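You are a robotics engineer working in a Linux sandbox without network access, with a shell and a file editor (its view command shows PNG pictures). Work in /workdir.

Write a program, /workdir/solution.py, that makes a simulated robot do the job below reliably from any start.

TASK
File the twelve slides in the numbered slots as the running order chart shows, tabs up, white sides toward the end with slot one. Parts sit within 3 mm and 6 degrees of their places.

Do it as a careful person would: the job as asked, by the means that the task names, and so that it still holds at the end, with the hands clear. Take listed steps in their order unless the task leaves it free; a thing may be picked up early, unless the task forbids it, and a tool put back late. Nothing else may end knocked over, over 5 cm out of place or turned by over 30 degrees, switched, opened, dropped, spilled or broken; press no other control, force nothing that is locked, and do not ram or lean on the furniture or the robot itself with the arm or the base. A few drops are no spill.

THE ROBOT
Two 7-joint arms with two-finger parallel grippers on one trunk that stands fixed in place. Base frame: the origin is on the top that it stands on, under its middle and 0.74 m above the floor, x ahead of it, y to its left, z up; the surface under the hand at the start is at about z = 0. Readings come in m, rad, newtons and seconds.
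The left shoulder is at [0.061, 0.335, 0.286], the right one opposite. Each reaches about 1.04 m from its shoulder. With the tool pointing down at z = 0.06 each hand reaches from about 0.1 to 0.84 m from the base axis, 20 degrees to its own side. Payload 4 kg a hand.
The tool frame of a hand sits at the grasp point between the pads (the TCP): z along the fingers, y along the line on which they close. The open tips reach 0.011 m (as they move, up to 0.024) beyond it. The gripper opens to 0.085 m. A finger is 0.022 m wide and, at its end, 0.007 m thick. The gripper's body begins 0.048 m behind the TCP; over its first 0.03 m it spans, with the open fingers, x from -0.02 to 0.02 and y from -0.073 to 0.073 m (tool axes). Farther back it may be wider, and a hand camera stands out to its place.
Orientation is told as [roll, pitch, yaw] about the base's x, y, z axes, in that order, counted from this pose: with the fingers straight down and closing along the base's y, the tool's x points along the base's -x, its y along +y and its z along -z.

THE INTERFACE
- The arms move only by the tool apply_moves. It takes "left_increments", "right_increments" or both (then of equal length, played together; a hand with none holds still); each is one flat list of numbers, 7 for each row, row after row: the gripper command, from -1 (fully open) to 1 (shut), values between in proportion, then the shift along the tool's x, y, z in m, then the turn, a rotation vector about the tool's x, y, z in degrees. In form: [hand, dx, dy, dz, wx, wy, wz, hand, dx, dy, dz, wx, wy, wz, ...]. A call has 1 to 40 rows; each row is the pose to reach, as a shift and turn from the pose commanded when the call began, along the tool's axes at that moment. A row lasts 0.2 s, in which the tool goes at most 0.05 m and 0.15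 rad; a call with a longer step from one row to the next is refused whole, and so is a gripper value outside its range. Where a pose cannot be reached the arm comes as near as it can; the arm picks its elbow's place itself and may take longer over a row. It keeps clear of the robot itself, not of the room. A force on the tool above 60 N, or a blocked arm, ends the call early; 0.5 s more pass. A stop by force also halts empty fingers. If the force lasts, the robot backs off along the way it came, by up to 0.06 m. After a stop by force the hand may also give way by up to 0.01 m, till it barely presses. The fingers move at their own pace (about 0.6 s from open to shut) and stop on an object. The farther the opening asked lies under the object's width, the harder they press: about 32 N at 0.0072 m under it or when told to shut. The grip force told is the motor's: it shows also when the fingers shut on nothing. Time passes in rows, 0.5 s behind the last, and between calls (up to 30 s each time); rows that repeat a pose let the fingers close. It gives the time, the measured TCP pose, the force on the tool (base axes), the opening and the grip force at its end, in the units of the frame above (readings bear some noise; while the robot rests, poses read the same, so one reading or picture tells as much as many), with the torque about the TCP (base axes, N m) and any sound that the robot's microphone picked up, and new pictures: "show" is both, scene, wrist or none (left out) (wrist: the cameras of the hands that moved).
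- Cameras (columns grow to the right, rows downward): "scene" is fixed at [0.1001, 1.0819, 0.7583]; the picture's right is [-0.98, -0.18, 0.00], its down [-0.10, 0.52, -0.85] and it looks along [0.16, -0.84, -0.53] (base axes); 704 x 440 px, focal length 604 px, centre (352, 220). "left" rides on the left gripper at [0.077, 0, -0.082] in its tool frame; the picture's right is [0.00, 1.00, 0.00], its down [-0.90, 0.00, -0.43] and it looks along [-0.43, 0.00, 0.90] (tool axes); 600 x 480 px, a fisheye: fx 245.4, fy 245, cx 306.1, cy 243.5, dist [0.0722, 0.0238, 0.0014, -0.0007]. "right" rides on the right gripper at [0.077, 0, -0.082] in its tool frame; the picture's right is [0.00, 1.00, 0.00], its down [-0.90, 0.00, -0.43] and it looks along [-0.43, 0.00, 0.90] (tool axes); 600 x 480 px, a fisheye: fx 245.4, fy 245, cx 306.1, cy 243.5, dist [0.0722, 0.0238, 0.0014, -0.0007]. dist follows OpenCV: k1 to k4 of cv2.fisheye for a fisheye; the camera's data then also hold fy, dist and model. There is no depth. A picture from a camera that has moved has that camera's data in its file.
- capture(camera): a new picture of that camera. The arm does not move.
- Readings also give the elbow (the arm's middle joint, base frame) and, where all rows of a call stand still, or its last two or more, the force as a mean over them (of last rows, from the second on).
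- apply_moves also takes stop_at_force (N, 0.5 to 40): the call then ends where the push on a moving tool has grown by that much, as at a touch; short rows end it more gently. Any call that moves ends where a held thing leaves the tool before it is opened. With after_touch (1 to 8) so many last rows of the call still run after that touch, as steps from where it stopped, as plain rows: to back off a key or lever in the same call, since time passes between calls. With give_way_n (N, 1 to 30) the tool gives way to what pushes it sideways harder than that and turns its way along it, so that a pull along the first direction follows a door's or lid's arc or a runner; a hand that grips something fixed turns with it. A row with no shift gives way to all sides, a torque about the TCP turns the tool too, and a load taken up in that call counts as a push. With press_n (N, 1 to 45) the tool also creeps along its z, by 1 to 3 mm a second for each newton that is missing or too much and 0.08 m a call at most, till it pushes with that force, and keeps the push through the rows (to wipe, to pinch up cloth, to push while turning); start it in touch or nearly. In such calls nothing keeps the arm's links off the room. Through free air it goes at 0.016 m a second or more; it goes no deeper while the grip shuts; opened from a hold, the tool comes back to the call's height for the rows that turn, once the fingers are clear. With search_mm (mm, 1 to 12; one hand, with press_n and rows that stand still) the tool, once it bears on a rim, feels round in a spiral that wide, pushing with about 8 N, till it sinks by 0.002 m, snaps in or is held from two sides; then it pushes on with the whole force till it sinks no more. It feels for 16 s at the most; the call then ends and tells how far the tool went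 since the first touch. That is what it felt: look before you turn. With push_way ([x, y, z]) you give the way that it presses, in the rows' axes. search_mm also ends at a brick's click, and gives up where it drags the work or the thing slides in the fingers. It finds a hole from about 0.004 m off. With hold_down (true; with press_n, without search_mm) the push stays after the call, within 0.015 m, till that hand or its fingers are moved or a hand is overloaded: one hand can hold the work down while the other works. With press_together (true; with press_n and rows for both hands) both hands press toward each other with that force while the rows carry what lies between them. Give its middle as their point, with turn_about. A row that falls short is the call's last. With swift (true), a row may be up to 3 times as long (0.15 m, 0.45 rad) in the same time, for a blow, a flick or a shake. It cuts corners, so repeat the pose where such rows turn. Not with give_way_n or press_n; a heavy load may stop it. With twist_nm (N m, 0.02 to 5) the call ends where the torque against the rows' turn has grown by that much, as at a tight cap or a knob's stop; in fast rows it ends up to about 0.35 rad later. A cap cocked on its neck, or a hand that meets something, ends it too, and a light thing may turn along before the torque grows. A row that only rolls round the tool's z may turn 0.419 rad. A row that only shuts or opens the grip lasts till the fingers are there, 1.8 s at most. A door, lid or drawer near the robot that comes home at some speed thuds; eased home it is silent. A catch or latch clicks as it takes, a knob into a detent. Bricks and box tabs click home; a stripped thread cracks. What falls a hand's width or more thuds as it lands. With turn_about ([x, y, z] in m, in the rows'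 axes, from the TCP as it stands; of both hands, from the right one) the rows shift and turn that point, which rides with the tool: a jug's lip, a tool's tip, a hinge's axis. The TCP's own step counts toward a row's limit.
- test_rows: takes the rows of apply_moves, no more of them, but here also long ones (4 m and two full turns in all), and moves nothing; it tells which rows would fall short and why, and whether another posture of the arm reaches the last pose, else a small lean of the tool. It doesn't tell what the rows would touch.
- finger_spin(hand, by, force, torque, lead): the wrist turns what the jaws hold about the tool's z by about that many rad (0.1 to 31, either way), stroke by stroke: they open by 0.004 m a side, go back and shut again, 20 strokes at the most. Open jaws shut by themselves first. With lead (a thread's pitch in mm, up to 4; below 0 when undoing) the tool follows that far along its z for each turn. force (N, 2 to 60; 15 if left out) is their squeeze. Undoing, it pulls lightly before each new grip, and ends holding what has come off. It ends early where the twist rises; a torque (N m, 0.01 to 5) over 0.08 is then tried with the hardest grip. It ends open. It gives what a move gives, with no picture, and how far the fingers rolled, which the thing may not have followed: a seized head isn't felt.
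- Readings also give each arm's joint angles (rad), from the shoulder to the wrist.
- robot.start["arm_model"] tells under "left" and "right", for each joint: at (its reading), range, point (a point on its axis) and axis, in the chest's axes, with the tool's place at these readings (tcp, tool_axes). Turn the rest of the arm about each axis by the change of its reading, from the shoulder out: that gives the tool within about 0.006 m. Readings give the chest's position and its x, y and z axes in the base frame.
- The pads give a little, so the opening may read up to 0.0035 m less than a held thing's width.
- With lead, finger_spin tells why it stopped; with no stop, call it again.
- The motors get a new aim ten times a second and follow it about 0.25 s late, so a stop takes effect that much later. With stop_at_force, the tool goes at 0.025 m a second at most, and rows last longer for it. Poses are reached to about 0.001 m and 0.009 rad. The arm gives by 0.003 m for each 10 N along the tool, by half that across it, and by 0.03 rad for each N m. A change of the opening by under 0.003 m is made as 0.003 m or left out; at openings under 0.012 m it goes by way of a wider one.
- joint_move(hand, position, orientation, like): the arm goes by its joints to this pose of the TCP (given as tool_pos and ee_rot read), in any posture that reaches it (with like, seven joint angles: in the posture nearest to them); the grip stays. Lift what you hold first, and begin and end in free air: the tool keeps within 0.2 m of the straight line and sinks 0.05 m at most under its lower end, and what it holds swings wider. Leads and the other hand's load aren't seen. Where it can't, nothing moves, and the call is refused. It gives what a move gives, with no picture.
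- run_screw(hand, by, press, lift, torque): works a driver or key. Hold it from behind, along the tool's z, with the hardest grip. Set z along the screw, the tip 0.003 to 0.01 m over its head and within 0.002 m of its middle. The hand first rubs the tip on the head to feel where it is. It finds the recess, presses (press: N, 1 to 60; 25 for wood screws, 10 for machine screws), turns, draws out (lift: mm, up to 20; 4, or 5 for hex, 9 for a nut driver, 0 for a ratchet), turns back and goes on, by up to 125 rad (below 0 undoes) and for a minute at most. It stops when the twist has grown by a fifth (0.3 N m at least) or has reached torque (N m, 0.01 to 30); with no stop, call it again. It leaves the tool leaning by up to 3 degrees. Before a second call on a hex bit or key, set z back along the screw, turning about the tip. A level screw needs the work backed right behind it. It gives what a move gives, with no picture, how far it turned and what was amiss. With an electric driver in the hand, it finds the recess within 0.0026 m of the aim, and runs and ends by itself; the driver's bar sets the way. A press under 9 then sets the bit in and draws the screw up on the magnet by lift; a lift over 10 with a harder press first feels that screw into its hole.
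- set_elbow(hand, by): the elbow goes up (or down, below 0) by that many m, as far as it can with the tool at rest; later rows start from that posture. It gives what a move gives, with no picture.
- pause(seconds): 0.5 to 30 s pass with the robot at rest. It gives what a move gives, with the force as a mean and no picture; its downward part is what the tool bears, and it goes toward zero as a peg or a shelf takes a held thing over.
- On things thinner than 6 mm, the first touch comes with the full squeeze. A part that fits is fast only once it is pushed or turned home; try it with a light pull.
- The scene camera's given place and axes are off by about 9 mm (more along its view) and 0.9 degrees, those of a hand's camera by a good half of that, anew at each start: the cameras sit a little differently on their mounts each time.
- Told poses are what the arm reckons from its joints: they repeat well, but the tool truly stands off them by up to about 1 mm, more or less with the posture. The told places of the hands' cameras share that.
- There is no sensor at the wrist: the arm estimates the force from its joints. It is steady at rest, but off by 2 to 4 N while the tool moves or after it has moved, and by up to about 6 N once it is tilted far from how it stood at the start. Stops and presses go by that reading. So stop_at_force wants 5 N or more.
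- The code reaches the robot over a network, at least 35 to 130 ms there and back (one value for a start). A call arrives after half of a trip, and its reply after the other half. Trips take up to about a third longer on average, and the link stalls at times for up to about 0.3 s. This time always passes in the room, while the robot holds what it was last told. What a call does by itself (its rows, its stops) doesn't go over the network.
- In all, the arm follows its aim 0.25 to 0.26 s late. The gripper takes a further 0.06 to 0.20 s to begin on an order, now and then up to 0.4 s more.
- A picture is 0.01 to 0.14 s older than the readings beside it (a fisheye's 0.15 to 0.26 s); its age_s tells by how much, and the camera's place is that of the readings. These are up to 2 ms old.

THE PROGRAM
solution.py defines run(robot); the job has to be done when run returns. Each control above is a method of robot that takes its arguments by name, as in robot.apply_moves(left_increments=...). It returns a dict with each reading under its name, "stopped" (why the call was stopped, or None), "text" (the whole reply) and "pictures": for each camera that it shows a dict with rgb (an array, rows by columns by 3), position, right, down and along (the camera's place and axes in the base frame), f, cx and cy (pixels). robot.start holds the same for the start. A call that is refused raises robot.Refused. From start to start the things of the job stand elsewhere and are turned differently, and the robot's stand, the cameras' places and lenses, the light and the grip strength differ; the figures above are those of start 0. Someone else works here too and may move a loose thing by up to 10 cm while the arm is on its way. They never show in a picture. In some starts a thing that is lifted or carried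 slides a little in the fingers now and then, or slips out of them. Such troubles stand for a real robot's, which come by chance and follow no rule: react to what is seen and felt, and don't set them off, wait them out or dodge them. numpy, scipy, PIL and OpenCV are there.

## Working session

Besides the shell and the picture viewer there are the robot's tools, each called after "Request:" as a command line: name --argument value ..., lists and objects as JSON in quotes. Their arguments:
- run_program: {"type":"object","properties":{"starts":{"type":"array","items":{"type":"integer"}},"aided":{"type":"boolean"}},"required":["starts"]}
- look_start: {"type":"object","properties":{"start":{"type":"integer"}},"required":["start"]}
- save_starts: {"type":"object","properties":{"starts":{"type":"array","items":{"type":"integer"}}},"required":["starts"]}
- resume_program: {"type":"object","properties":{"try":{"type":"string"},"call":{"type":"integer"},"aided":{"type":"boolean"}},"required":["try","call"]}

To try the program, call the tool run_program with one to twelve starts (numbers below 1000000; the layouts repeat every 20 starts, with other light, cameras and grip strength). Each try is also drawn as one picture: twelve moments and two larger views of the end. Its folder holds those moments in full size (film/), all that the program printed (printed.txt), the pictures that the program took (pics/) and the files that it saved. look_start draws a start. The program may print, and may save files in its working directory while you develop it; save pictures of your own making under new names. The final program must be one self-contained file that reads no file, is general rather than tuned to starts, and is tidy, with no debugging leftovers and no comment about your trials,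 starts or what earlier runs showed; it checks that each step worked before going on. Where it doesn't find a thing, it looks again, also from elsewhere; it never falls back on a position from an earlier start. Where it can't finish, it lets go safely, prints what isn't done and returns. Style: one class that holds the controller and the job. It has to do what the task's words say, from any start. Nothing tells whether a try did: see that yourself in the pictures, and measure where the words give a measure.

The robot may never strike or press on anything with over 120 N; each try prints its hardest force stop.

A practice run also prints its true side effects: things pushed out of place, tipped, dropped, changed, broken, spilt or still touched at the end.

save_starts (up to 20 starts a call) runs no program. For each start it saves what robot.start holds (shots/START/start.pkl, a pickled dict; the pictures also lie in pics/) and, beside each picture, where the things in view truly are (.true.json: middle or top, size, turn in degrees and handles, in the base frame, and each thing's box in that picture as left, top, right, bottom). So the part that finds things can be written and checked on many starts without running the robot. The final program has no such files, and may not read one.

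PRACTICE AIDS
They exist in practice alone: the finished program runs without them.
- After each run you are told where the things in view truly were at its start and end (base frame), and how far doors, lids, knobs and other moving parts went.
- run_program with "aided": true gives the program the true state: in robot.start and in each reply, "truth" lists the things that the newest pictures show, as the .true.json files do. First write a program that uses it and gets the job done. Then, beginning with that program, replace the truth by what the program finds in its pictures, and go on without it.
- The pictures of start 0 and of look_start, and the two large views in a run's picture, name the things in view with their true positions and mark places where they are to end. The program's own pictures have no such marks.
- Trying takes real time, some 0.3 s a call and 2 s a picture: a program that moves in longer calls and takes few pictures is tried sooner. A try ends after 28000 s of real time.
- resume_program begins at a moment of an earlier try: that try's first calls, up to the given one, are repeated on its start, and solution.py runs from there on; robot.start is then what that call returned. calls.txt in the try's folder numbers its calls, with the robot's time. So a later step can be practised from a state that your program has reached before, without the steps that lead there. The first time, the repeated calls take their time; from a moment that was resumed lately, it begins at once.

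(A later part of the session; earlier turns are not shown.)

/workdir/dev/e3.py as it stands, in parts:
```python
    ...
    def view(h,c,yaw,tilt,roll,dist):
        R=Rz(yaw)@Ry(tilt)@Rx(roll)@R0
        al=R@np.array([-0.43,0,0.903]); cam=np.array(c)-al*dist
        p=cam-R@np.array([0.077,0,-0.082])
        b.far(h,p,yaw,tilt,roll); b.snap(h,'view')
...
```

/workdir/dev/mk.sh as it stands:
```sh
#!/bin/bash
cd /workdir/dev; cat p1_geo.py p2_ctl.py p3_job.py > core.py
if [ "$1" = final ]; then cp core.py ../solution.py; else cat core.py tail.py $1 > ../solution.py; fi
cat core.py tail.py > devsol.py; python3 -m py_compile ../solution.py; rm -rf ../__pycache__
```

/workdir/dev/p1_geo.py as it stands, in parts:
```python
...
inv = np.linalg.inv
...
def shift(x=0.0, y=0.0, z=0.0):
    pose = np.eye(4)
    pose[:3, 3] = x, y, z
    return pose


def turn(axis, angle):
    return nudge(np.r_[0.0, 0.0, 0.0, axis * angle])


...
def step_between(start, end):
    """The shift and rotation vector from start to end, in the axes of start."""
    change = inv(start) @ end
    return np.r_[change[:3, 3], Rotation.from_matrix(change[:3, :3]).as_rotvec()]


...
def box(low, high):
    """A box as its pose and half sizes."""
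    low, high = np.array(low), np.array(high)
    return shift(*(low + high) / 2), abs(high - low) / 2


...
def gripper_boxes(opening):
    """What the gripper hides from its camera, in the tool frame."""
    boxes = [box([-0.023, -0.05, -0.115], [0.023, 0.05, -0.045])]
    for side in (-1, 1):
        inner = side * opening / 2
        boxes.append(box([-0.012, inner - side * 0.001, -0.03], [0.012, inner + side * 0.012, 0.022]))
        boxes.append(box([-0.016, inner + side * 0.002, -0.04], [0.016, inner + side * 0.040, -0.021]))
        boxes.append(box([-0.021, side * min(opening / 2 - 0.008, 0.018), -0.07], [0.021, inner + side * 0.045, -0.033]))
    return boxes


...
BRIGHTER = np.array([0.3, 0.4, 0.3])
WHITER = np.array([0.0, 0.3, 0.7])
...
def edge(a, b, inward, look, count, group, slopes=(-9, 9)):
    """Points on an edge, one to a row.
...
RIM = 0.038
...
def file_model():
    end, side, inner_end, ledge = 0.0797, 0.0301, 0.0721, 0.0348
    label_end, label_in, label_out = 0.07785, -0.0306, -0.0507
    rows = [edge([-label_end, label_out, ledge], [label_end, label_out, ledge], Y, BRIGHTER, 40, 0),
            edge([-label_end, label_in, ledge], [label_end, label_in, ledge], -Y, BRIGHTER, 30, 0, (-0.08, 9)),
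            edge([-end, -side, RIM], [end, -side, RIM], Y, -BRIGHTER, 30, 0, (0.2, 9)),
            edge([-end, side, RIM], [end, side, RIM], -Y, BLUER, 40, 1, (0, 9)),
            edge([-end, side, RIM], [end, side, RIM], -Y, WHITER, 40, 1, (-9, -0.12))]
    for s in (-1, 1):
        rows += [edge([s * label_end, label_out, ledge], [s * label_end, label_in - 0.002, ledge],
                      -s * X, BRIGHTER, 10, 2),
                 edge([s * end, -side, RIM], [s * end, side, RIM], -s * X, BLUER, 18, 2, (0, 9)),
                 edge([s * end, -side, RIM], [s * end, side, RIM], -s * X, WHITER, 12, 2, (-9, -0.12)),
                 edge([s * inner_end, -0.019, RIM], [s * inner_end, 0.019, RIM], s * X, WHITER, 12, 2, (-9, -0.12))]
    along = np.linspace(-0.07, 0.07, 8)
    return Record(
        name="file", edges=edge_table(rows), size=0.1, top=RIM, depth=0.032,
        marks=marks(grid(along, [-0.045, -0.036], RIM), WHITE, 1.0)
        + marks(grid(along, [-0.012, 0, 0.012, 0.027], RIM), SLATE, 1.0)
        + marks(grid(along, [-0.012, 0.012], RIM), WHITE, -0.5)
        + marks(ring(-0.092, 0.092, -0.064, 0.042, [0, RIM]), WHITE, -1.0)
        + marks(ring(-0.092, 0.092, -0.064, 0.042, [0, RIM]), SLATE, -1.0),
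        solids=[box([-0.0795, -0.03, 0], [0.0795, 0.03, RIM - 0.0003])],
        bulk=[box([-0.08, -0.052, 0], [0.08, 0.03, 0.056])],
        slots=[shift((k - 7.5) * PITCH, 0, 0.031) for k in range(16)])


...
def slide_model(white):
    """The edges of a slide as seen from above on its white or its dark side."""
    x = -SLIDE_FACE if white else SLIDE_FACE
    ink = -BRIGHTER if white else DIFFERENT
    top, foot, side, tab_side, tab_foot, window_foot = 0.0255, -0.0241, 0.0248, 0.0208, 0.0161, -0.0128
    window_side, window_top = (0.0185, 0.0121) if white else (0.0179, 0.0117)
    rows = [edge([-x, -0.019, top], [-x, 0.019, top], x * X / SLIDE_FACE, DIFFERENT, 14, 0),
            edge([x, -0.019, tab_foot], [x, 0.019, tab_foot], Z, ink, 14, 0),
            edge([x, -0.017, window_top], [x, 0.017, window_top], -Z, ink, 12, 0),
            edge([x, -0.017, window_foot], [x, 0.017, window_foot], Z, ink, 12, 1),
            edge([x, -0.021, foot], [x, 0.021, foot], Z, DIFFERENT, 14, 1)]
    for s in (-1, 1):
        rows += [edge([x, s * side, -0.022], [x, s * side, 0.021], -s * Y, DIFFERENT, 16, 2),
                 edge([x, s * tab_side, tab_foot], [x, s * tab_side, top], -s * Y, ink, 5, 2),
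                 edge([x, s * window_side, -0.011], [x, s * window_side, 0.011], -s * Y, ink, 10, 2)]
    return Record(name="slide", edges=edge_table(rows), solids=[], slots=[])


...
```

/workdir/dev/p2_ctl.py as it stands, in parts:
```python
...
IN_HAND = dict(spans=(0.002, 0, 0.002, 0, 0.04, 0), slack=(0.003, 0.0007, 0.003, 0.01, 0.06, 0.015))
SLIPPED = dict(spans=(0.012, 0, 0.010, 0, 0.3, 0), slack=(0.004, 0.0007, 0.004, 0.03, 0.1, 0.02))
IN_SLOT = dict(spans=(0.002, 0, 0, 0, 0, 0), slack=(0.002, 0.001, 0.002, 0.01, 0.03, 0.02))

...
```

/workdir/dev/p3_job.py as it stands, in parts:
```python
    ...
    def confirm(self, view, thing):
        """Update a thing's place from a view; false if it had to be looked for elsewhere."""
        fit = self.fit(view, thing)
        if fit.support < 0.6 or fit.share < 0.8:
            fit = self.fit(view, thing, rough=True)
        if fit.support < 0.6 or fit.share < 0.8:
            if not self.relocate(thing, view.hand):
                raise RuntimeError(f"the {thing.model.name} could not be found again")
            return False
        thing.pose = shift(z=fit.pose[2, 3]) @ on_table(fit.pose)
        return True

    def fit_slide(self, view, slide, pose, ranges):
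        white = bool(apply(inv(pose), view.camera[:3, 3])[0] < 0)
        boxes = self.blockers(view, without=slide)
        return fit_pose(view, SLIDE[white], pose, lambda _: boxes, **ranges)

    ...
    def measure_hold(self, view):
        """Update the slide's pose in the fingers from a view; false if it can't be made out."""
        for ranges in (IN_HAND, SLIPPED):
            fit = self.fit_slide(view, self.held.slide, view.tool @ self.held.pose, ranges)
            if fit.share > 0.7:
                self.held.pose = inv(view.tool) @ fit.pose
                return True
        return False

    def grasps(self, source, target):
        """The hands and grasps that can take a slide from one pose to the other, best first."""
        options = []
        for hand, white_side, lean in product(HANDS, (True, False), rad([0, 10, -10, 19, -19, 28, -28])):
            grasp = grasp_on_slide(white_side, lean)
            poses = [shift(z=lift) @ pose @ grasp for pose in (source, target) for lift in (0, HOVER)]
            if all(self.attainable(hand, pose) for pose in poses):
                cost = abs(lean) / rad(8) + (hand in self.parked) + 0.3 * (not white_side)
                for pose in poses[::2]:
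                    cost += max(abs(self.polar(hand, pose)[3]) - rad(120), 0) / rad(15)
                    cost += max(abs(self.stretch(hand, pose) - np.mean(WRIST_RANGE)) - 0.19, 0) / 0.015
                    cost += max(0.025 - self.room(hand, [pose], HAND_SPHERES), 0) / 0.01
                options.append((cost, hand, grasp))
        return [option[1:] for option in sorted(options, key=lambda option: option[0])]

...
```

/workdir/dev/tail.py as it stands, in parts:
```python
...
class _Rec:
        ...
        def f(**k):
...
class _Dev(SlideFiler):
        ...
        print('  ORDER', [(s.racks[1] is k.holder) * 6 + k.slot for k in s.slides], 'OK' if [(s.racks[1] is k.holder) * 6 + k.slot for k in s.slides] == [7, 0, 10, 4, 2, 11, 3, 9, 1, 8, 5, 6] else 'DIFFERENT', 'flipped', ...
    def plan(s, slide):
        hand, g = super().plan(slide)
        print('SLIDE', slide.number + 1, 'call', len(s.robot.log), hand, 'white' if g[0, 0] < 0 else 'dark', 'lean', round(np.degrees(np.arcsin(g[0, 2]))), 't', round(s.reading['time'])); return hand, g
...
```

View /tmp/m.png

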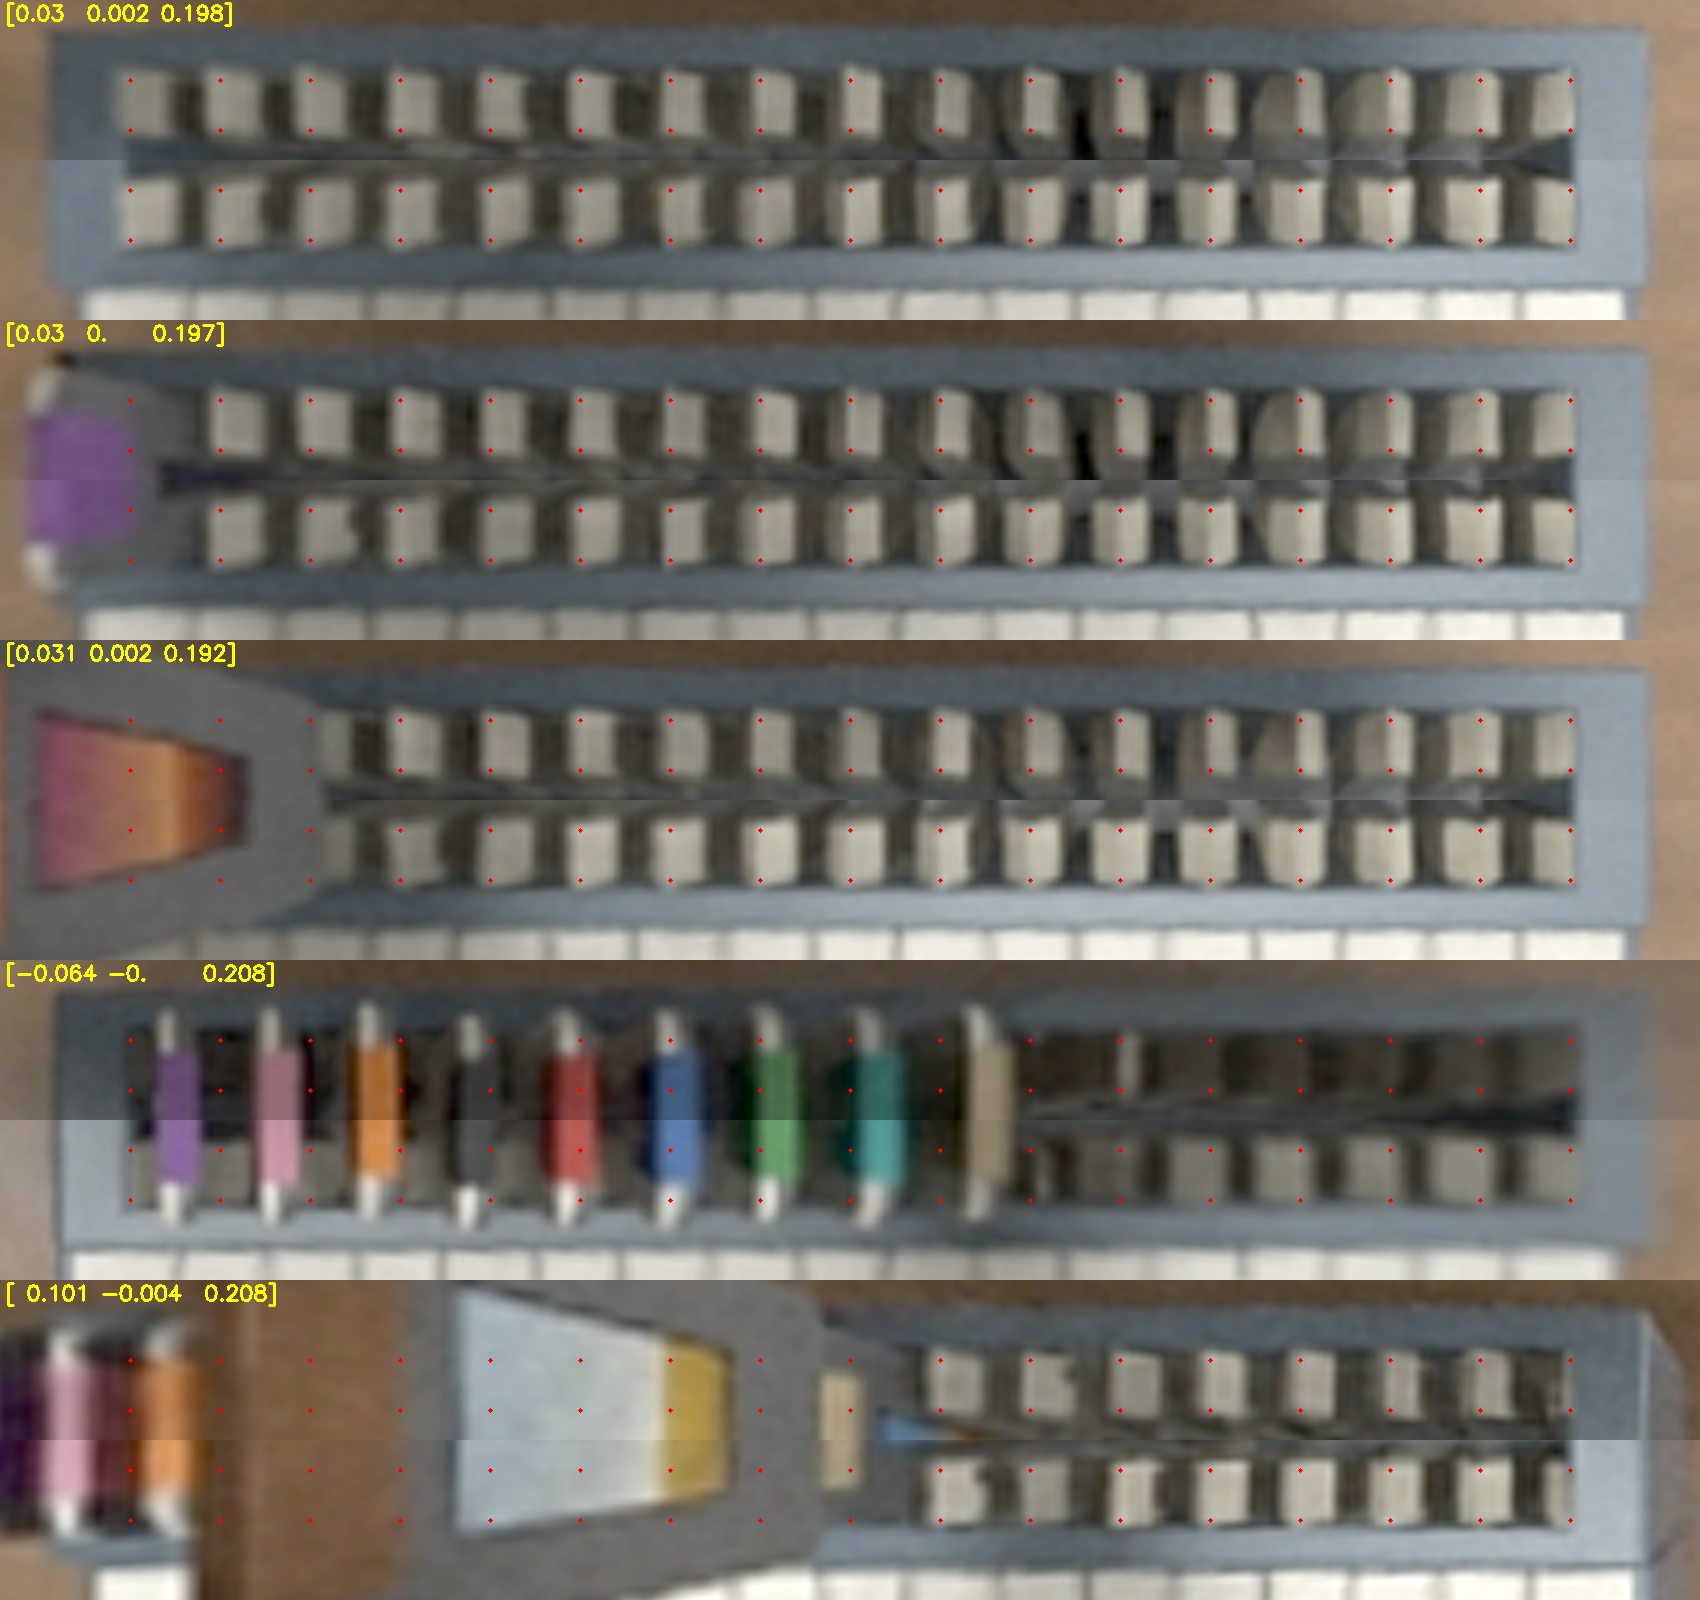

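```bash
cd /workdir/dev; python3 - <<'E'
s=open('p1_geo.py').read()
s=s.replace("box([-0.023, -0.05, -0.115], [0.023, 0.05, -0.045])","box([-0.02, -0.05, -0.115], [0.02, 0.05, -0.049])")
s=s.replace("""                 edge([s * end, -side, RIM], [s * end, side, RIM], -s * X, WHITER, 12, 2, (-9, -0.12)),
""","")
s=s.replace("""-s * X, BRIGHTER, 10, 2),""","""-s * X, BRIGHTER, 14, 2),""")
s=s.replace("""    top, foot, side, tab_side, tab_foot, window_foot = 0.0255, -0.0241, 0.0248, 0.0208, 0.0161, -0.0128
    window_side, window_top = (0.0185, 0.0121) if white else (0.0179, 0.0117)
""","""    top, foot, tab_side, tab_foot, window_foot = 0.0255, -0.0241, 0.0208, 0.0161, -0.0128
    side, window_side, window_top = (0.0249, 0.0185, 0.0121) if white else (0.0247, 0.0178, 0.0116)
""")
open('p1_geo.py','w').write(s)
s=open('p2_ctl.py').read()
s=s.replace("SLIPPED = dict(spans=(0.012, 0, 0.010, 0, 0.3, 0), slack=(0.004, 0.0007, 0.004, 0.03, 0.1, 0.02))\n","")
open('p2_ctl.py','w').write(s)
s=open('p3_job.py').read()
i=s.index("        for ranges in (IN_HAND, SLIPPED):"); j=s.index("    def grasps(")
s=s[:i]+'''        slide, pose = self.held.slide, view.tool @ self.held.pose
        best = self.fit_slide(view, slide, pose, IN_HAND)
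        if best.share < 0.86:
            grip = shift(z=0.019)
            for swing, along, down in product(np.linspace(-0.36, 0.36, 7), (-0.004, 0, 0.004), (0, 0.005, 0.01)):
                slipped = pose @ grip @ turn(Y, swing) @ inv(grip) @ shift(along, 0, -down)
                fit = self.fit_slide(view, slide, slipped, IN_HAND)
                if fit.share > best.share + 0.04:
                    best = fit
        if best.share > 0.6:
            self.held.pose = inv(view.tool) @ best.pose
        return best.share > 0.6

'''+s[j:]
s=s.replace("if fit.support < 0.6 or fit.share < 0.8:","if fit.support < 0.5 or fit.share < 0.75:")
open('p3_job.py','w').write(s)
s=open('tail.py').read()
s=s.replace("    def plan(s, slide):","""    def measure_hold(s, view):
        global _VERB
        p = s.held.pose; n = len(view.fits); _VERB = False; ok = super().measure_hold(view); _VERB = True; d = step_between(p, s.held.pose)
        print('   hold #%d ok %d sh %.2f best %.2f d %s %s' % (view.no, ok, view.fits[n][1].share, max(f.share for m, f in view.fits[n:]), np.round(d[:3] * 1000, 1), np.round(np.degrees(d[3:]), 1))); return ok
    def plan(s, slide):""")
open('tail.py','w').write(s)
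E
./mk.sh; sed -n '87,105p' ../runs/009_start3/calls.txt | cut -c1-200; grep -n "stop\|looking\|test:\|joint" ../runs/009_start3/printed.txt | cut -c1-200
```

```text
87 137.9 s capture
88 138.1 s test_rows
89 141.3 s apply_moves
90 141.3 s capture
91 143.4 s apply_moves
92 144.4 s apply_moves
93 144.5 s test_rows
94 147.7 s apply_moves
95 147.7 s capture
96 148.8 s apply_moves
97 150.2 s apply_moves
98 150.3 s capture
99 150.5 s test_rows
100 153.9 s apply_moves
101 153.9 s capture
102 156.0 s apply_moves
103 157.1 s apply_moves
104 157.2 s test_rows
105 160.4 s apply_moves
23:The file is not where it was; looking for it.
33:The file is not where it was; looking for it.
65:The file is not where it was; looking for it.
77:   joint_move right
124:   joint_move left
133:   [295] stop: stopped in row 4 (right hand): the force on the tool changed by as much as was asked; the commanded pose now l
164:   [364] stop: stopped in row 11 (left hand): the force on the tool changed by as much as was asked; the commanded pose now l
```

Request:
run_program --starts '[0,1,4,5]' --aided true

```text
start 0: the program ran to its end; ended at 523 s after 345 calls; force stops 0; side effects: none; picture: runs/010_start0/film.png
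truly, at the start (base frame, m): slide file middle [0.421, 0.01, 0.019], turned -170.0 degrees; lightning slide middle [0.313, -0.216, 0.031], turned -66.0 degrees; rainbow slide middle [0.241, 0.21, 0.031], turned -79.0 degrees; sunset slide middle [0.371, -0.19, 0.055], turned -66.0 degrees; moon slide middle [0.288, 0.303, 0.055], turned -79.0 degrees; lighthouse slide middle [0.209, 0.371, 0.031], turned -79.0 degrees; mountain slide middle [0.338, -0.115, 0.055], turned -66.0 degrees; oak slide middle [0.303, 0.223, 0.055], turned -79.0 degrees; sailboat slide middle [0.405, -0.265, 0.055], turned -66.0 degrees; dunes slide middle [0.225, 0.291, 0.031], turned -79.0 degrees; barn slide middle [0.279, -0.141, 0.031], turned -66.0 degrees; bridge slide middle [0.272, 0.384, 0.055], turned -79.0 degrees; sunflower slide middle [0.346, -0.291, 0.031], turned -66.0 degrees; viewing rack middle [0.342, -0.203, 0.02], turned -66.0 degrees; running order chart middle [0.666, 0.092, 0.133], turned -94.0 degrees; pen pot middle [0.69, -0.45, 0.049], turned -90.0 degrees
truly, at the end (base frame, m): slide file middle [0.421, 0.011, 0.019], turned -170.0 degrees; lightning slide middle [0.49, 0.012, 0.031], turned 100.0 degrees; rainbow slide middle [0.48, 0.01, 0.031], turned 100.0 degrees; sunset slide middle [0.472, 0.008, 0.031], turned 100.0 degrees; moon slide middle [0.463, 0.007, 0.031], turned 100.0 degrees; lighthouse slide middle [0.454, 0.005, 0.031], turned 101.0 degrees; mountain slide middle [0.446, 0.004, 0.031], turned 100.0 degrees; oak slide middle [0.436, 0.002, 0.031], turned 100.0 degrees; sailboat slide middle [0.428, 0.001, 0.031], turned 100.0 degrees; dunes slide middle [0.419, -0.001, 0.031], turned 100.0 degrees; barn slide middle [0.41, -0.002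, 0.031], turned 100.0 degrees; bridge slide middle [0.401, -0.005, 0.031], turned 100.0 degrees; sunflower slide middle [0.393, -0.006, 0.031], turned 100.0 degrees

start 1: the program ran to its end; ended at 492 s after 362 calls; force stops 0; side effects: none; picture: runs/010_start1/film.png
truly, at the start (base frame, m): slide file middle [0.371, 0.091, 0.019], turned 23.0 degrees; lightning slide middle [0.273, -0.202, 0.031], turned -87.0 degrees; rainbow slide middle [0.323, 0.234, 0.031], turned -64.0 degrees; sunset slide middle [0.337, -0.199, 0.055], turned -87.0 degrees; moon slide middle [0.345, 0.336, 0.055], turned -64.0 degrees; lighthouse slide middle [0.252, 0.382, 0.031], turned -64.0 degrees; mountain slide middle [0.333, -0.117, 0.055], turned -87.0 degrees; oak slide middle [0.38, 0.262, 0.055], turned -64.0 degrees; sailboat slide middle [0.341, -0.281, 0.055], turned -87.0 degrees; dunes slide middle [0.287, 0.308, 0.031], turned -64.0 degrees; barn slide middle [0.269, -0.12, 0.031], turned -87.0 degrees; bridge slide middle [0.309, 0.41, 0.055], turned -64.0 degrees; sunflower slide middle [0.277, -0.284, 0.031], turned -87.0 degrees; running order chart middle [0.625, -0.066, 0.133], turned -90.0 degrees; viewing rack middle [0.305, -0.2, 0.02], turned -87.0 degrees; pen pot middle [0.69, -0.45, 0.049], turned -90.0 degrees
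truly, at the end (base frame, m): slide file middle [0.371, 0.09, 0.019], turned 23.0 degrees; lightning slide middle [0.305, 0.074, 0.031], turned -67.0 degrees; rainbow slide middle [0.313, 0.077, 0.031], turned -67.0 degrees; sunset slide middle [0.321, 0.081, 0.031], turned -67.0 degrees; moon slide middle [0.33, 0.084, 0.031], turned -67.0 degrees; lighthouse slide middle [0.338, 0.088, 0.031], turned -67.0 degrees; mountain slide middle [0.346, 0.092, 0.031], turned -67.0 degrees; oak slide middle [0.355, 0.095, 0.031], turned -66.0 degrees; sailboat slide middle [0.363, 0.098, 0.031], turned -66.0 degrees; dunes slide middle [0.371, 0.103, 0.031], turned -67.0 degrees; barn slide middle [0.379, 0.106, 0.031], turned -67.0 degrees; bridge slide middle [0.387, 0.11, 0.031], turned -67.0 degrees; sunflower slide middle [0.396, 0.113, 0.031], turned -67.0 degrees

start 4: the program ran to its end; ended at 497 s after 350 calls; force stops 0; side effects: none; picture: runs/010_start4/film.png
truly, at the start (base frame, m): slide file middle [0.179, 0.011, 0.019], turned -40.0 degrees; lightning slide middle [0.314, -0.233, 0.031], turned -59.0 degrees; rainbow slide middle [0.147, 0.179, 0.031], turned -102.0 degrees; sunset slide middle [0.369, -0.2, 0.055], turned -59.0 degrees; moon slide middle [0.228, 0.245, 0.055], turned -102.0 degrees; lighthouse slide middle [0.183, 0.339, 0.031], turned -102.0 degrees; mountain slide middle [0.326, -0.13, 0.055], turned -59.0 degrees; oak slide middle [0.21, 0.165, 0.055], turned -102.0 degrees; sailboat slide middle [0.411, -0.271, 0.055], turned -59.0 degrees; dunes slide middle [0.165, 0.259, 0.031], turned -102.0 degrees; barn slide middle [0.271, -0.163, 0.031], turned -59.0 degrees; bridge slide middle [0.245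, 0.325, 0.055], turned -102.0 degrees; sunflower slide middle [0.356, -0.304, 0.031], turned -59.0 degrees; running order chart middle [0.571, 0.091, 0.133], turned -92.0 degrees; viewing rack middle [0.341, -0.217, 0.02], turned -59.0 degrees; pen pot middle [0.59, -0.5, 0.049], turned -90.0 degrees
truly, at the end (base frame, m): slide file middle [0.178, 0.011, 0.019], turned -40.0 degrees; lightning slide middle [0.134, 0.063, 0.031], turned -130.0 degrees; rainbow slide middle [0.141, 0.057, 0.031], turned -130.0 degrees; sunset slide middle [0.147, 0.051, 0.031], turned -130.0 degrees; moon slide middle [0.154, 0.045, 0.031], turned -130.0 degrees; lighthouse slide middle [0.161, 0.039, 0.031], turned -130.0 degrees; mountain slide middle [0.168, 0.034, 0.031], turned -130.0 degrees; oak slide middle [0.175, 0.028, 0.031], turned -130.0 degrees; sailboat slide middle [0.182, 0.022, 0.031], turned -130.0 degrees; dunes slide middle [0.189, 0.016, 0.031], turned -130.0 degrees; barn slide middle [0.196, 0.011, 0.031], turned -130.0 degrees; bridge slide middle [0.203, 0.005, 0.031], turned -130.0 degrees; sunflower slide middle [0.209, -0.001, 0.031], turned -130.0 degrees

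start 5: the program ran to its end; ended at 185 s after 131 calls; force stops 0; side effects: none; picture: runs/010_start5/film.png
truly, at the start (base frame, m): slide file middle [0.337, 0.117, 0.019], turned 119.0 degrees; lightning slide middle [0.187, -0.296, 0.031], turned -65.0 degrees; rainbow slide middle [0.207, 0.298, 0.031], turned -101.0 degrees; sunset slide middle [0.245, -0.269, 0.055], turned -65.0 degrees; moon slide middle [0.285, 0.366, 0.055], turned -101.0 degrees; lighthouse slide middle [0.239, 0.459, 0.031], turned -101.0 degrees; mountain slide middle [0.211, -0.194, 0.055], turned -65.0 degrees; oak slide middle [0.269, 0.286, 0.055], turned -101.0 degrees; sailboat slide middle [0.28, -0.343, 0.055], turned -65.0 degrees; dunes slide middle [0.223, 0.378, 0.031], turned -101.0 degrees; barn slide middle [0.153, -0.221, 0.031], turned -65.0 degrees; bridge slide middle [0.301, 0.446, 0.055], turned -101.0 degrees; sunflower slide middle [0.222, -0.37, 0.031], turned -65.0 degrees; running order chart middle [0.584, 0.066, 0.133], turned -78.0 degrees; pen pot middle [0.64, -0.45, 0.049], turned -90.0 degrees; viewing rack middle [0.216, -0.282, 0.02], turned -65.0 degrees
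truly, at the end (base frame, m): slide file middle [0.337, 0.117, 0.019], turned 119.0 degrees; lightning slide middle [0.436, 0.296, 0.002], turned 100.0 degrees; rainbow slide middle [0.207, 0.298, 0.031], turned -101.0 degrees; sunset slide middle [0.245, -0.269, 0.055], turned -65.0 degrees; moon slide middle [0.285, 0.366, 0.055], turned -101.0 degrees; lighthouse slide middle [0.239, 0.459, 0.031], turned -101.0 degrees; mountain slide middle [0.211, -0.194, 0.055], turned -65.0 degrees; oak slide middle [0.269, 0.286, 0.055], turned -101.0 degrees; sailboat slide middle [0.28, -0.343, 0.055], turned -65.0 degrees; dunes slide middle [0.223, 0.378, 0.031], turned -101.0 degrees; barn slide middle [0.153, -0.221, 0.031], turned -65.0 degrees; sunflower slide middle [0.222, -0.37, 0.031], turned -65.0 degrees; viewing rack middle [0.254, 0.372, 0.02], turned -101.0 degrees
```

```bash
cd /workdir/runs; grep -v '^\s*$' 010_start5/printed.txt | cut -c1-200 | head -90; for s in 0 1 4; do echo == $s; grep "stop\|looking\|test:\|joint\|SOUND\|ORDER\|SLIDE\|cpu" 010_start$s/printed.txt | cut -c1-170; done
```

```text
  CAL left True 5 [-1.9  5.   7.8] [ 0.22 -0.04 -0.14] [0.2542 0.3724] -101.1
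  CAL right True 5 [ 2.3 -1.4 -0.1] [-0.08  0.36  0.4 ] [ 0.2155 -0.283 ] -65.1
   joint_move right
  ORDER [7, 0, 10, 4, 2, 11, 3, 9, 1, 8, 5, 6] OK flipped []
SLIDE 1 call 51 left white lean -19 t 93
   fit #52 rack sup 0.60 sh 0.96 n 54 d [1.4 0.5 0. ] [0.  0.  0.1]
   hold #59 ok 1 sh 0.83 best 0.86 d [ 0.4  0.3 -0.3] [-0.2  0.3 -0.4]
  insert file 1 call 61
   hold #62 ok 1 sh 0.98 best 0.98 d [ 0.  -0.2  0.1] [ 0.1 -0.1  0.1]
   fit #62 file sup 1.00 sh 1.00 n 57 d [3.9 4.7 0.2] [-0.  -0.1  0.4]
   hold #65 ok 1 sh 0.97 best 0.97 d [-0.2  0.2 -0. ] [0.  0.1 0.1]
   fit #65 file sup 0.20 sh 1.00 n 44 d [-0.5  0.1 -0.2] [ 0.  -0.   0.1]
   fit #65 file sup 0.20 sh 1.00 n 44 d [-0.5  0.1 -0.3] [-0.   0.   0.1]
The file is not where it was; looking for it.
   fit #68 file sup 0.91 sh 0.95 n 168 d [-0.9  2.4  0.2] [-0.6 -0.  -1.3]
   fit #68 file sup 0.05 sh 0.29 n 66 d [-7.2  1.3  8.7] [ 0.9 -0.1  1.8]
   fit #68 file sup 0.03 sh 0.59 n 101 d [  3.9 -13.7  -0.3] [ 0.   0.4 -1.3]
   fit #68 file sup 0.31 sh 0.61 n 70 d [-3.6  3.2  0.7] [ 0.1  0.1 -1.4]
  insert file 1 call 72
   hold #73 ok 1 sh 0.97 best 0.97 d [ 0.1 -0.1  0.1] [ 0. -0.  0.]
   fit #73 file sup 0.40 sh 1.00 n 50 d [0.1 0.7 0.4] [-0.   0.   0.2]
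   fit #73 file sup 0.40 sh 1.00 n 50 d [0.1 0.6 0.7] [-0.   0.   0.1]
The file is not where it was; looking for it.
   fit #76 file sup 0.95 sh 0.98 n 168 d [-0.2  2.5  0.4] [-0.7 -0.1 -1.3]
   fit #76 file sup 0.00 sh 0.27 n 63 d [-6.1  2.   9.4] [ 0.8 -0.3  2.1]
   fit #76 file sup 0.06 sh 0.12 n 19 d [-13.3  13.7 -14.5] [ 0.1 -0.  -0. ]
   fit #76 file sup 0.00 sh 0.59 n 100 d [ -5.7 -13.4  -0.2] [ 0.   0.4 -1.3]
  insert file 1 call 78
   hold #79 ok 1 sh 0.93 best 0.93 d [-0.1  0.2 -0.3] [ 0.1 -0.1  0.2]
   fit #79 file sup 0.90 sh 1.00 n 56 d [-0.5  0.9  0.2] [-0. -0.  0.]
   hold #82 ok 1 sh 0.98 best 0.98 d [ 0.2 -0.1 -0.1] [-0.   0.1 -0.1]
   fit #82 file sup 0.20 sh 1.00 n 44 d [1.1 0.3 0.1] [-0.  0. -0.]
   fit #82 file sup 0.20 sh 1.00 n 44 d [1.1 0.2 0.2] [-0.   0.  -0.1]
The file is not where it was; looking for it.
   fit #85 file sup 0.95 sh 0.98 n 168 d [-0.3  1.9  0.6] [-0.6 -0.2 -1.2]
   fit #85 file sup 0.00 sh 0.21 n 40 d [-3.4 -7.9 -8.4] [0.  0.1 5.6]
   fit #85 file sup 0.06 sh 0.14 n 23 d [-11.8  12.8 -13.4] [ 0.1 -0.2 -1.2]
   fit #85 file sup 0.03 sh 0.60 n 101 d [ -2.2 -14.7   0.1] [-0.   0.4 -1.3]
  insert file 1 call 89
   hold #90 ok 1 sh 0.96 best 0.96 d [-0.1 -0.1  0.2] [-0.  -0.  -0.1]
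   fit #90 file sup 0.30 sh 1.00 n 49 d [-0.4  0.6  0.3] [-0.  0.  0.]
   fit #90 file sup 0.30 sh 1.00 n 49 d [-0.4  0.5  0.5] [-0.  0.  0.]
The file is not where it was; looking for it.
   fit #93 file sup 0.95 sh 0.98 n 168 d [-0.9  2.7  0.4] [-0.7 -0.6 -1.2]
   fit #93 file sup 0.00 sh 0.28 n 63 d [-7.3  1.3  8.4] [ 1.  -0.2  2. ]
   fit #93 file sup 0.03 sh 0.58 n 101 d [  4.  -13.9  -0.1] [ 0.1  0.3 -1.3]
   fit #93 file sup 0.07 sh 0.16 n 51 d [ -2.4   2.3 -13. ] [ 0.2 -0.1 -2.9]
  insert file 1 call 95
   hold #96 ok 1 sh 0.96 best 0.96 d [ 0.1 -0.1  0.1] [-0.   0.   0.1]
   fit #96 file sup 0.30 sh 1.00 n 49 d [0.2 0.8 0.2] [-0.  0.  0.]
   fit #96 file sup 0.30 sh 1.00 n 49 d [0.2 0.8 0.3] [-0. -0.  0.]
The file is not where it was; looking for it.
   fit #99 file sup 0.97 sh 0.98 n 168 d [-0.8  2.7  0.4] [-0.8 -0.2 -1.3]
   fit #99 file sup 0.00 sh 0.26 n 61 d [-4.  -0.6  5. ] [ 0.5 -0.   2. ]
   fit #99 file sup 0.03 sh 0.59 n 102 d [  3.8 -14.2  -0.2] [-0.   0.4 -1.4]
   fit #99 file sup 0.05 sh 0.12 n 47 d [ 1.9  1.8 -5.9] [-0.1 -0.2 -1.8]
  insert file 1 call 101
   hold #102 ok 1 sh 0.97 best 0.97 d [-0.2 -0.1 -0.3] [ 0.  -0.   0.1]
   fit #102 file sup 0.30 sh 1.00 n 49 d [0.2 1.  0.2] [-0.  0.  0.]
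   fit #102 file sup 0.30 sh 1.00 n 49 d [0.2 0.9 0.4] [-0.  0.  0.]
The file is not where it was; looking for it.
   fit #105 file sup 0.91 sh 0.95 n 168 d [-0.9  2.9  0.5] [-0.6 -0.3 -1.3]
   fit #105 file sup 0.03 sh 0.28 n 63 d [-7.5  1.4  8.3] [ 0.9 -0.1  1.9]
   fit #105 file sup 0.03 sh 0.59 n 103 d [  3.9 -14.3  -0.1] [-0.1  0.4 -1.5]
   fit #105 file sup 0.05 sh 0.12 n 44 d [-0.6  0.3 -6.5] [-0.2 -0.4 -1.8]
  insert file 1 call 107
   hold #108 ok 1 sh 0.95 best 0.95 d [0.3 0.  0.5] [-0. -0.  0.]
   fit #108 file sup 0.30 sh 1.00 n 49 d [0.5 0.5 0.4] [-0.   0.   0.1]
   fit #108 file sup 0.30 sh 1.00 n 49 d [0.5 0.4 0.8] [-0.  0.  0.]
The file is not where it was; looking for it.
   fit #111 file sup 1.00 sh 1.00 n 168 d [-0.8  2.5  0.3] [-0.8 -0.3 -1.3]
   fit #111 file sup 0.00 sh 0.17 n 39 d [-7.3 -4.8 -2.6] [-0.1 -0.   5.7]
   fit #111 file sup 0.03 sh 0.59 n 101 d [  3.9 -13.7  -0.1] [ 0.2  0.2 -1.2]
   fit #111 file sup 0.32 sh 0.61 n 70 d [-2.9  3.4  1.2] [ 0.  -0.3 -1.3]
  insert file 1 call 113
   hold #114 ok 1 sh 0.99 best 0.99 d [-0.6 -0.2 -5.9] [0.1 0.4 0.3]
   fit #114 file sup 0.30 sh 1.00 n 49 d [-0.2  0.7  0.3] [-0.   0.   0.1]
   fit #114 file sup 0.30 sh 1.00 n 49 d [-0.2  0.6  0.7] [-0.   0.   0.1]
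The file is not where it was; looking for it.
   fit #117 file sup 0.98 sh 0.99 n 168 d [-0.7  3.1  0.4] [-0.5 -0.2 -1.3]
   fit #117 file sup 0.00 sh 0.26 n 62 d [-4.8 -0.3  5.1] [ 0.8 -0.3  2.2]
   fit #117 file sup 0.00 sh 0.59 n 101 d [  3.7 -14.3  -0.1] [-0.   0.3 -1.2]
   fit #117 file sup 0.07 sh 0.13 n 48 d [ 0.4  2.9 -6.5] [0.1 0.1 0. ]
  insert file 1 call 119
   hold #120 ok 1 sh 1.00 best 1.00 d [-0.   0.7 -0.5] [ 0.   0.1 -0. ]
   fit #120 file sup 1.00 sh 1.00 n 84 d [-0.5  0.5 -0.2] [-0.   0.2  0. ]
   hold #123 ok 1 sh 1.00 best 1.00 d [-0.  -0.4  0.2] [-0.  -0.  -0.1]
   fit #123 file sup 0.20 sh 1.00 n 46 d [ 0.4 -0.4  0.4] [-0.  0.  0.]
   fit #123 file sup 0.20 sh 1.00 n 46 d [ 0.3 -0.5  0.9] [-0.   0.1 -0. ]
The file is not where it was; looking for it.
== 0
  ORDER [7, 0, 10, 4, 2, 11, 3, 9, 1, 8, 5, 6] OK flipped []
SLIDE 1 call 50 left white lean 0 t 88
SLIDE 2 call 75 right white lean 0 t 126
SLIDE 3 call 100 left white lean 0 t 168
SLIDE 4 call 125 right white lean 0 t 209
SLIDE 5 call 151 left dark lean -19 t 251
SLIDE 6 call 175 left white lean 0 t 282
SLIDE 7 call 199 left dark lean 0 t 312
SLIDE 8 call 223 left white lean 0 t 342
SLIDE 9 call 248 right white lean 0 t 378
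SLIDE 10 call 274 left white lean 0 t 422
SLIDE 11 call 298 left dark lean -10 t 457
SLIDE 12 call 322 left white lean 0 t 488
  cpu 20.8 calls 346
== 1
  ORDER [7, 0, 10, 4, 2, 11, 3, 9, 1, 8, 5, 6] OK flipped []
SLIDE 1 call 53 left white lean 0 t 90
SLIDE 2 call 77 left dark lean 0 t 123
SLIDE 3 call 101 left white lean 0 t 153
SLIDE 4 call 125 left dark lean 0 t 184
SLIDE 5 call 149 left dark lean -19 t 218
SLIDE 6 call 173 left white lean 0 t 246
SLIDE 7 call 197 left dark lean 0 t 276
SLIDE 8 call 221 left white lean 0 t 306
   [238] stop: stopped in row 4 (left hand): the force on the tool changed by as much as was asked; the commanded pose now li
SLIDE 9 call 256 left dark lean -10 t 348
SLIDE 10 call 280 left white lean 0 t 379
SLIDE 11 call 304 left dark lean 0 t 410
SLIDE 12 call 328 left white lean 0 t 442
   [345] stop: stopped in row 4 (left hand): the force on the tool changed by as much as was asked; the commanded pose now li
  cpu 26.2 calls 363
== 4
   joint_move right
  ORDER [7, 0, 10, 4, 2, 11, 3, 9, 1, 8, 5, 6] OK flipped []
SLIDE 1 call 51 left dark lean 0 t 95
   [68] stop: stopped in row 4 (left hand): the force on the tool changed by as much as was asked; the commanded pose now li
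SLIDE 2 call 87 right white lean 0 t 151
SLIDE 3 call 111 right dark lean 0 t 183
SLIDE 4 call 135 right white lean 0 t 214
SLIDE 5 call 159 right dark lean 0 t 245
SLIDE 6 call 183 right dark lean 0 t 276
SLIDE 7 call 207 right white lean 0 t 305
SLIDE 8 call 231 right dark lean 0 t 336
SLIDE 9 call 255 right dark lean -10 t 366
SLIDE 10 call 279 right dark lean 0 t 396
SLIDE 11 call 303 right white lean 0 t 425
SLIDE 12 call 327 right dark lean 0 t 457
  cpu 30.2 calls 351
```

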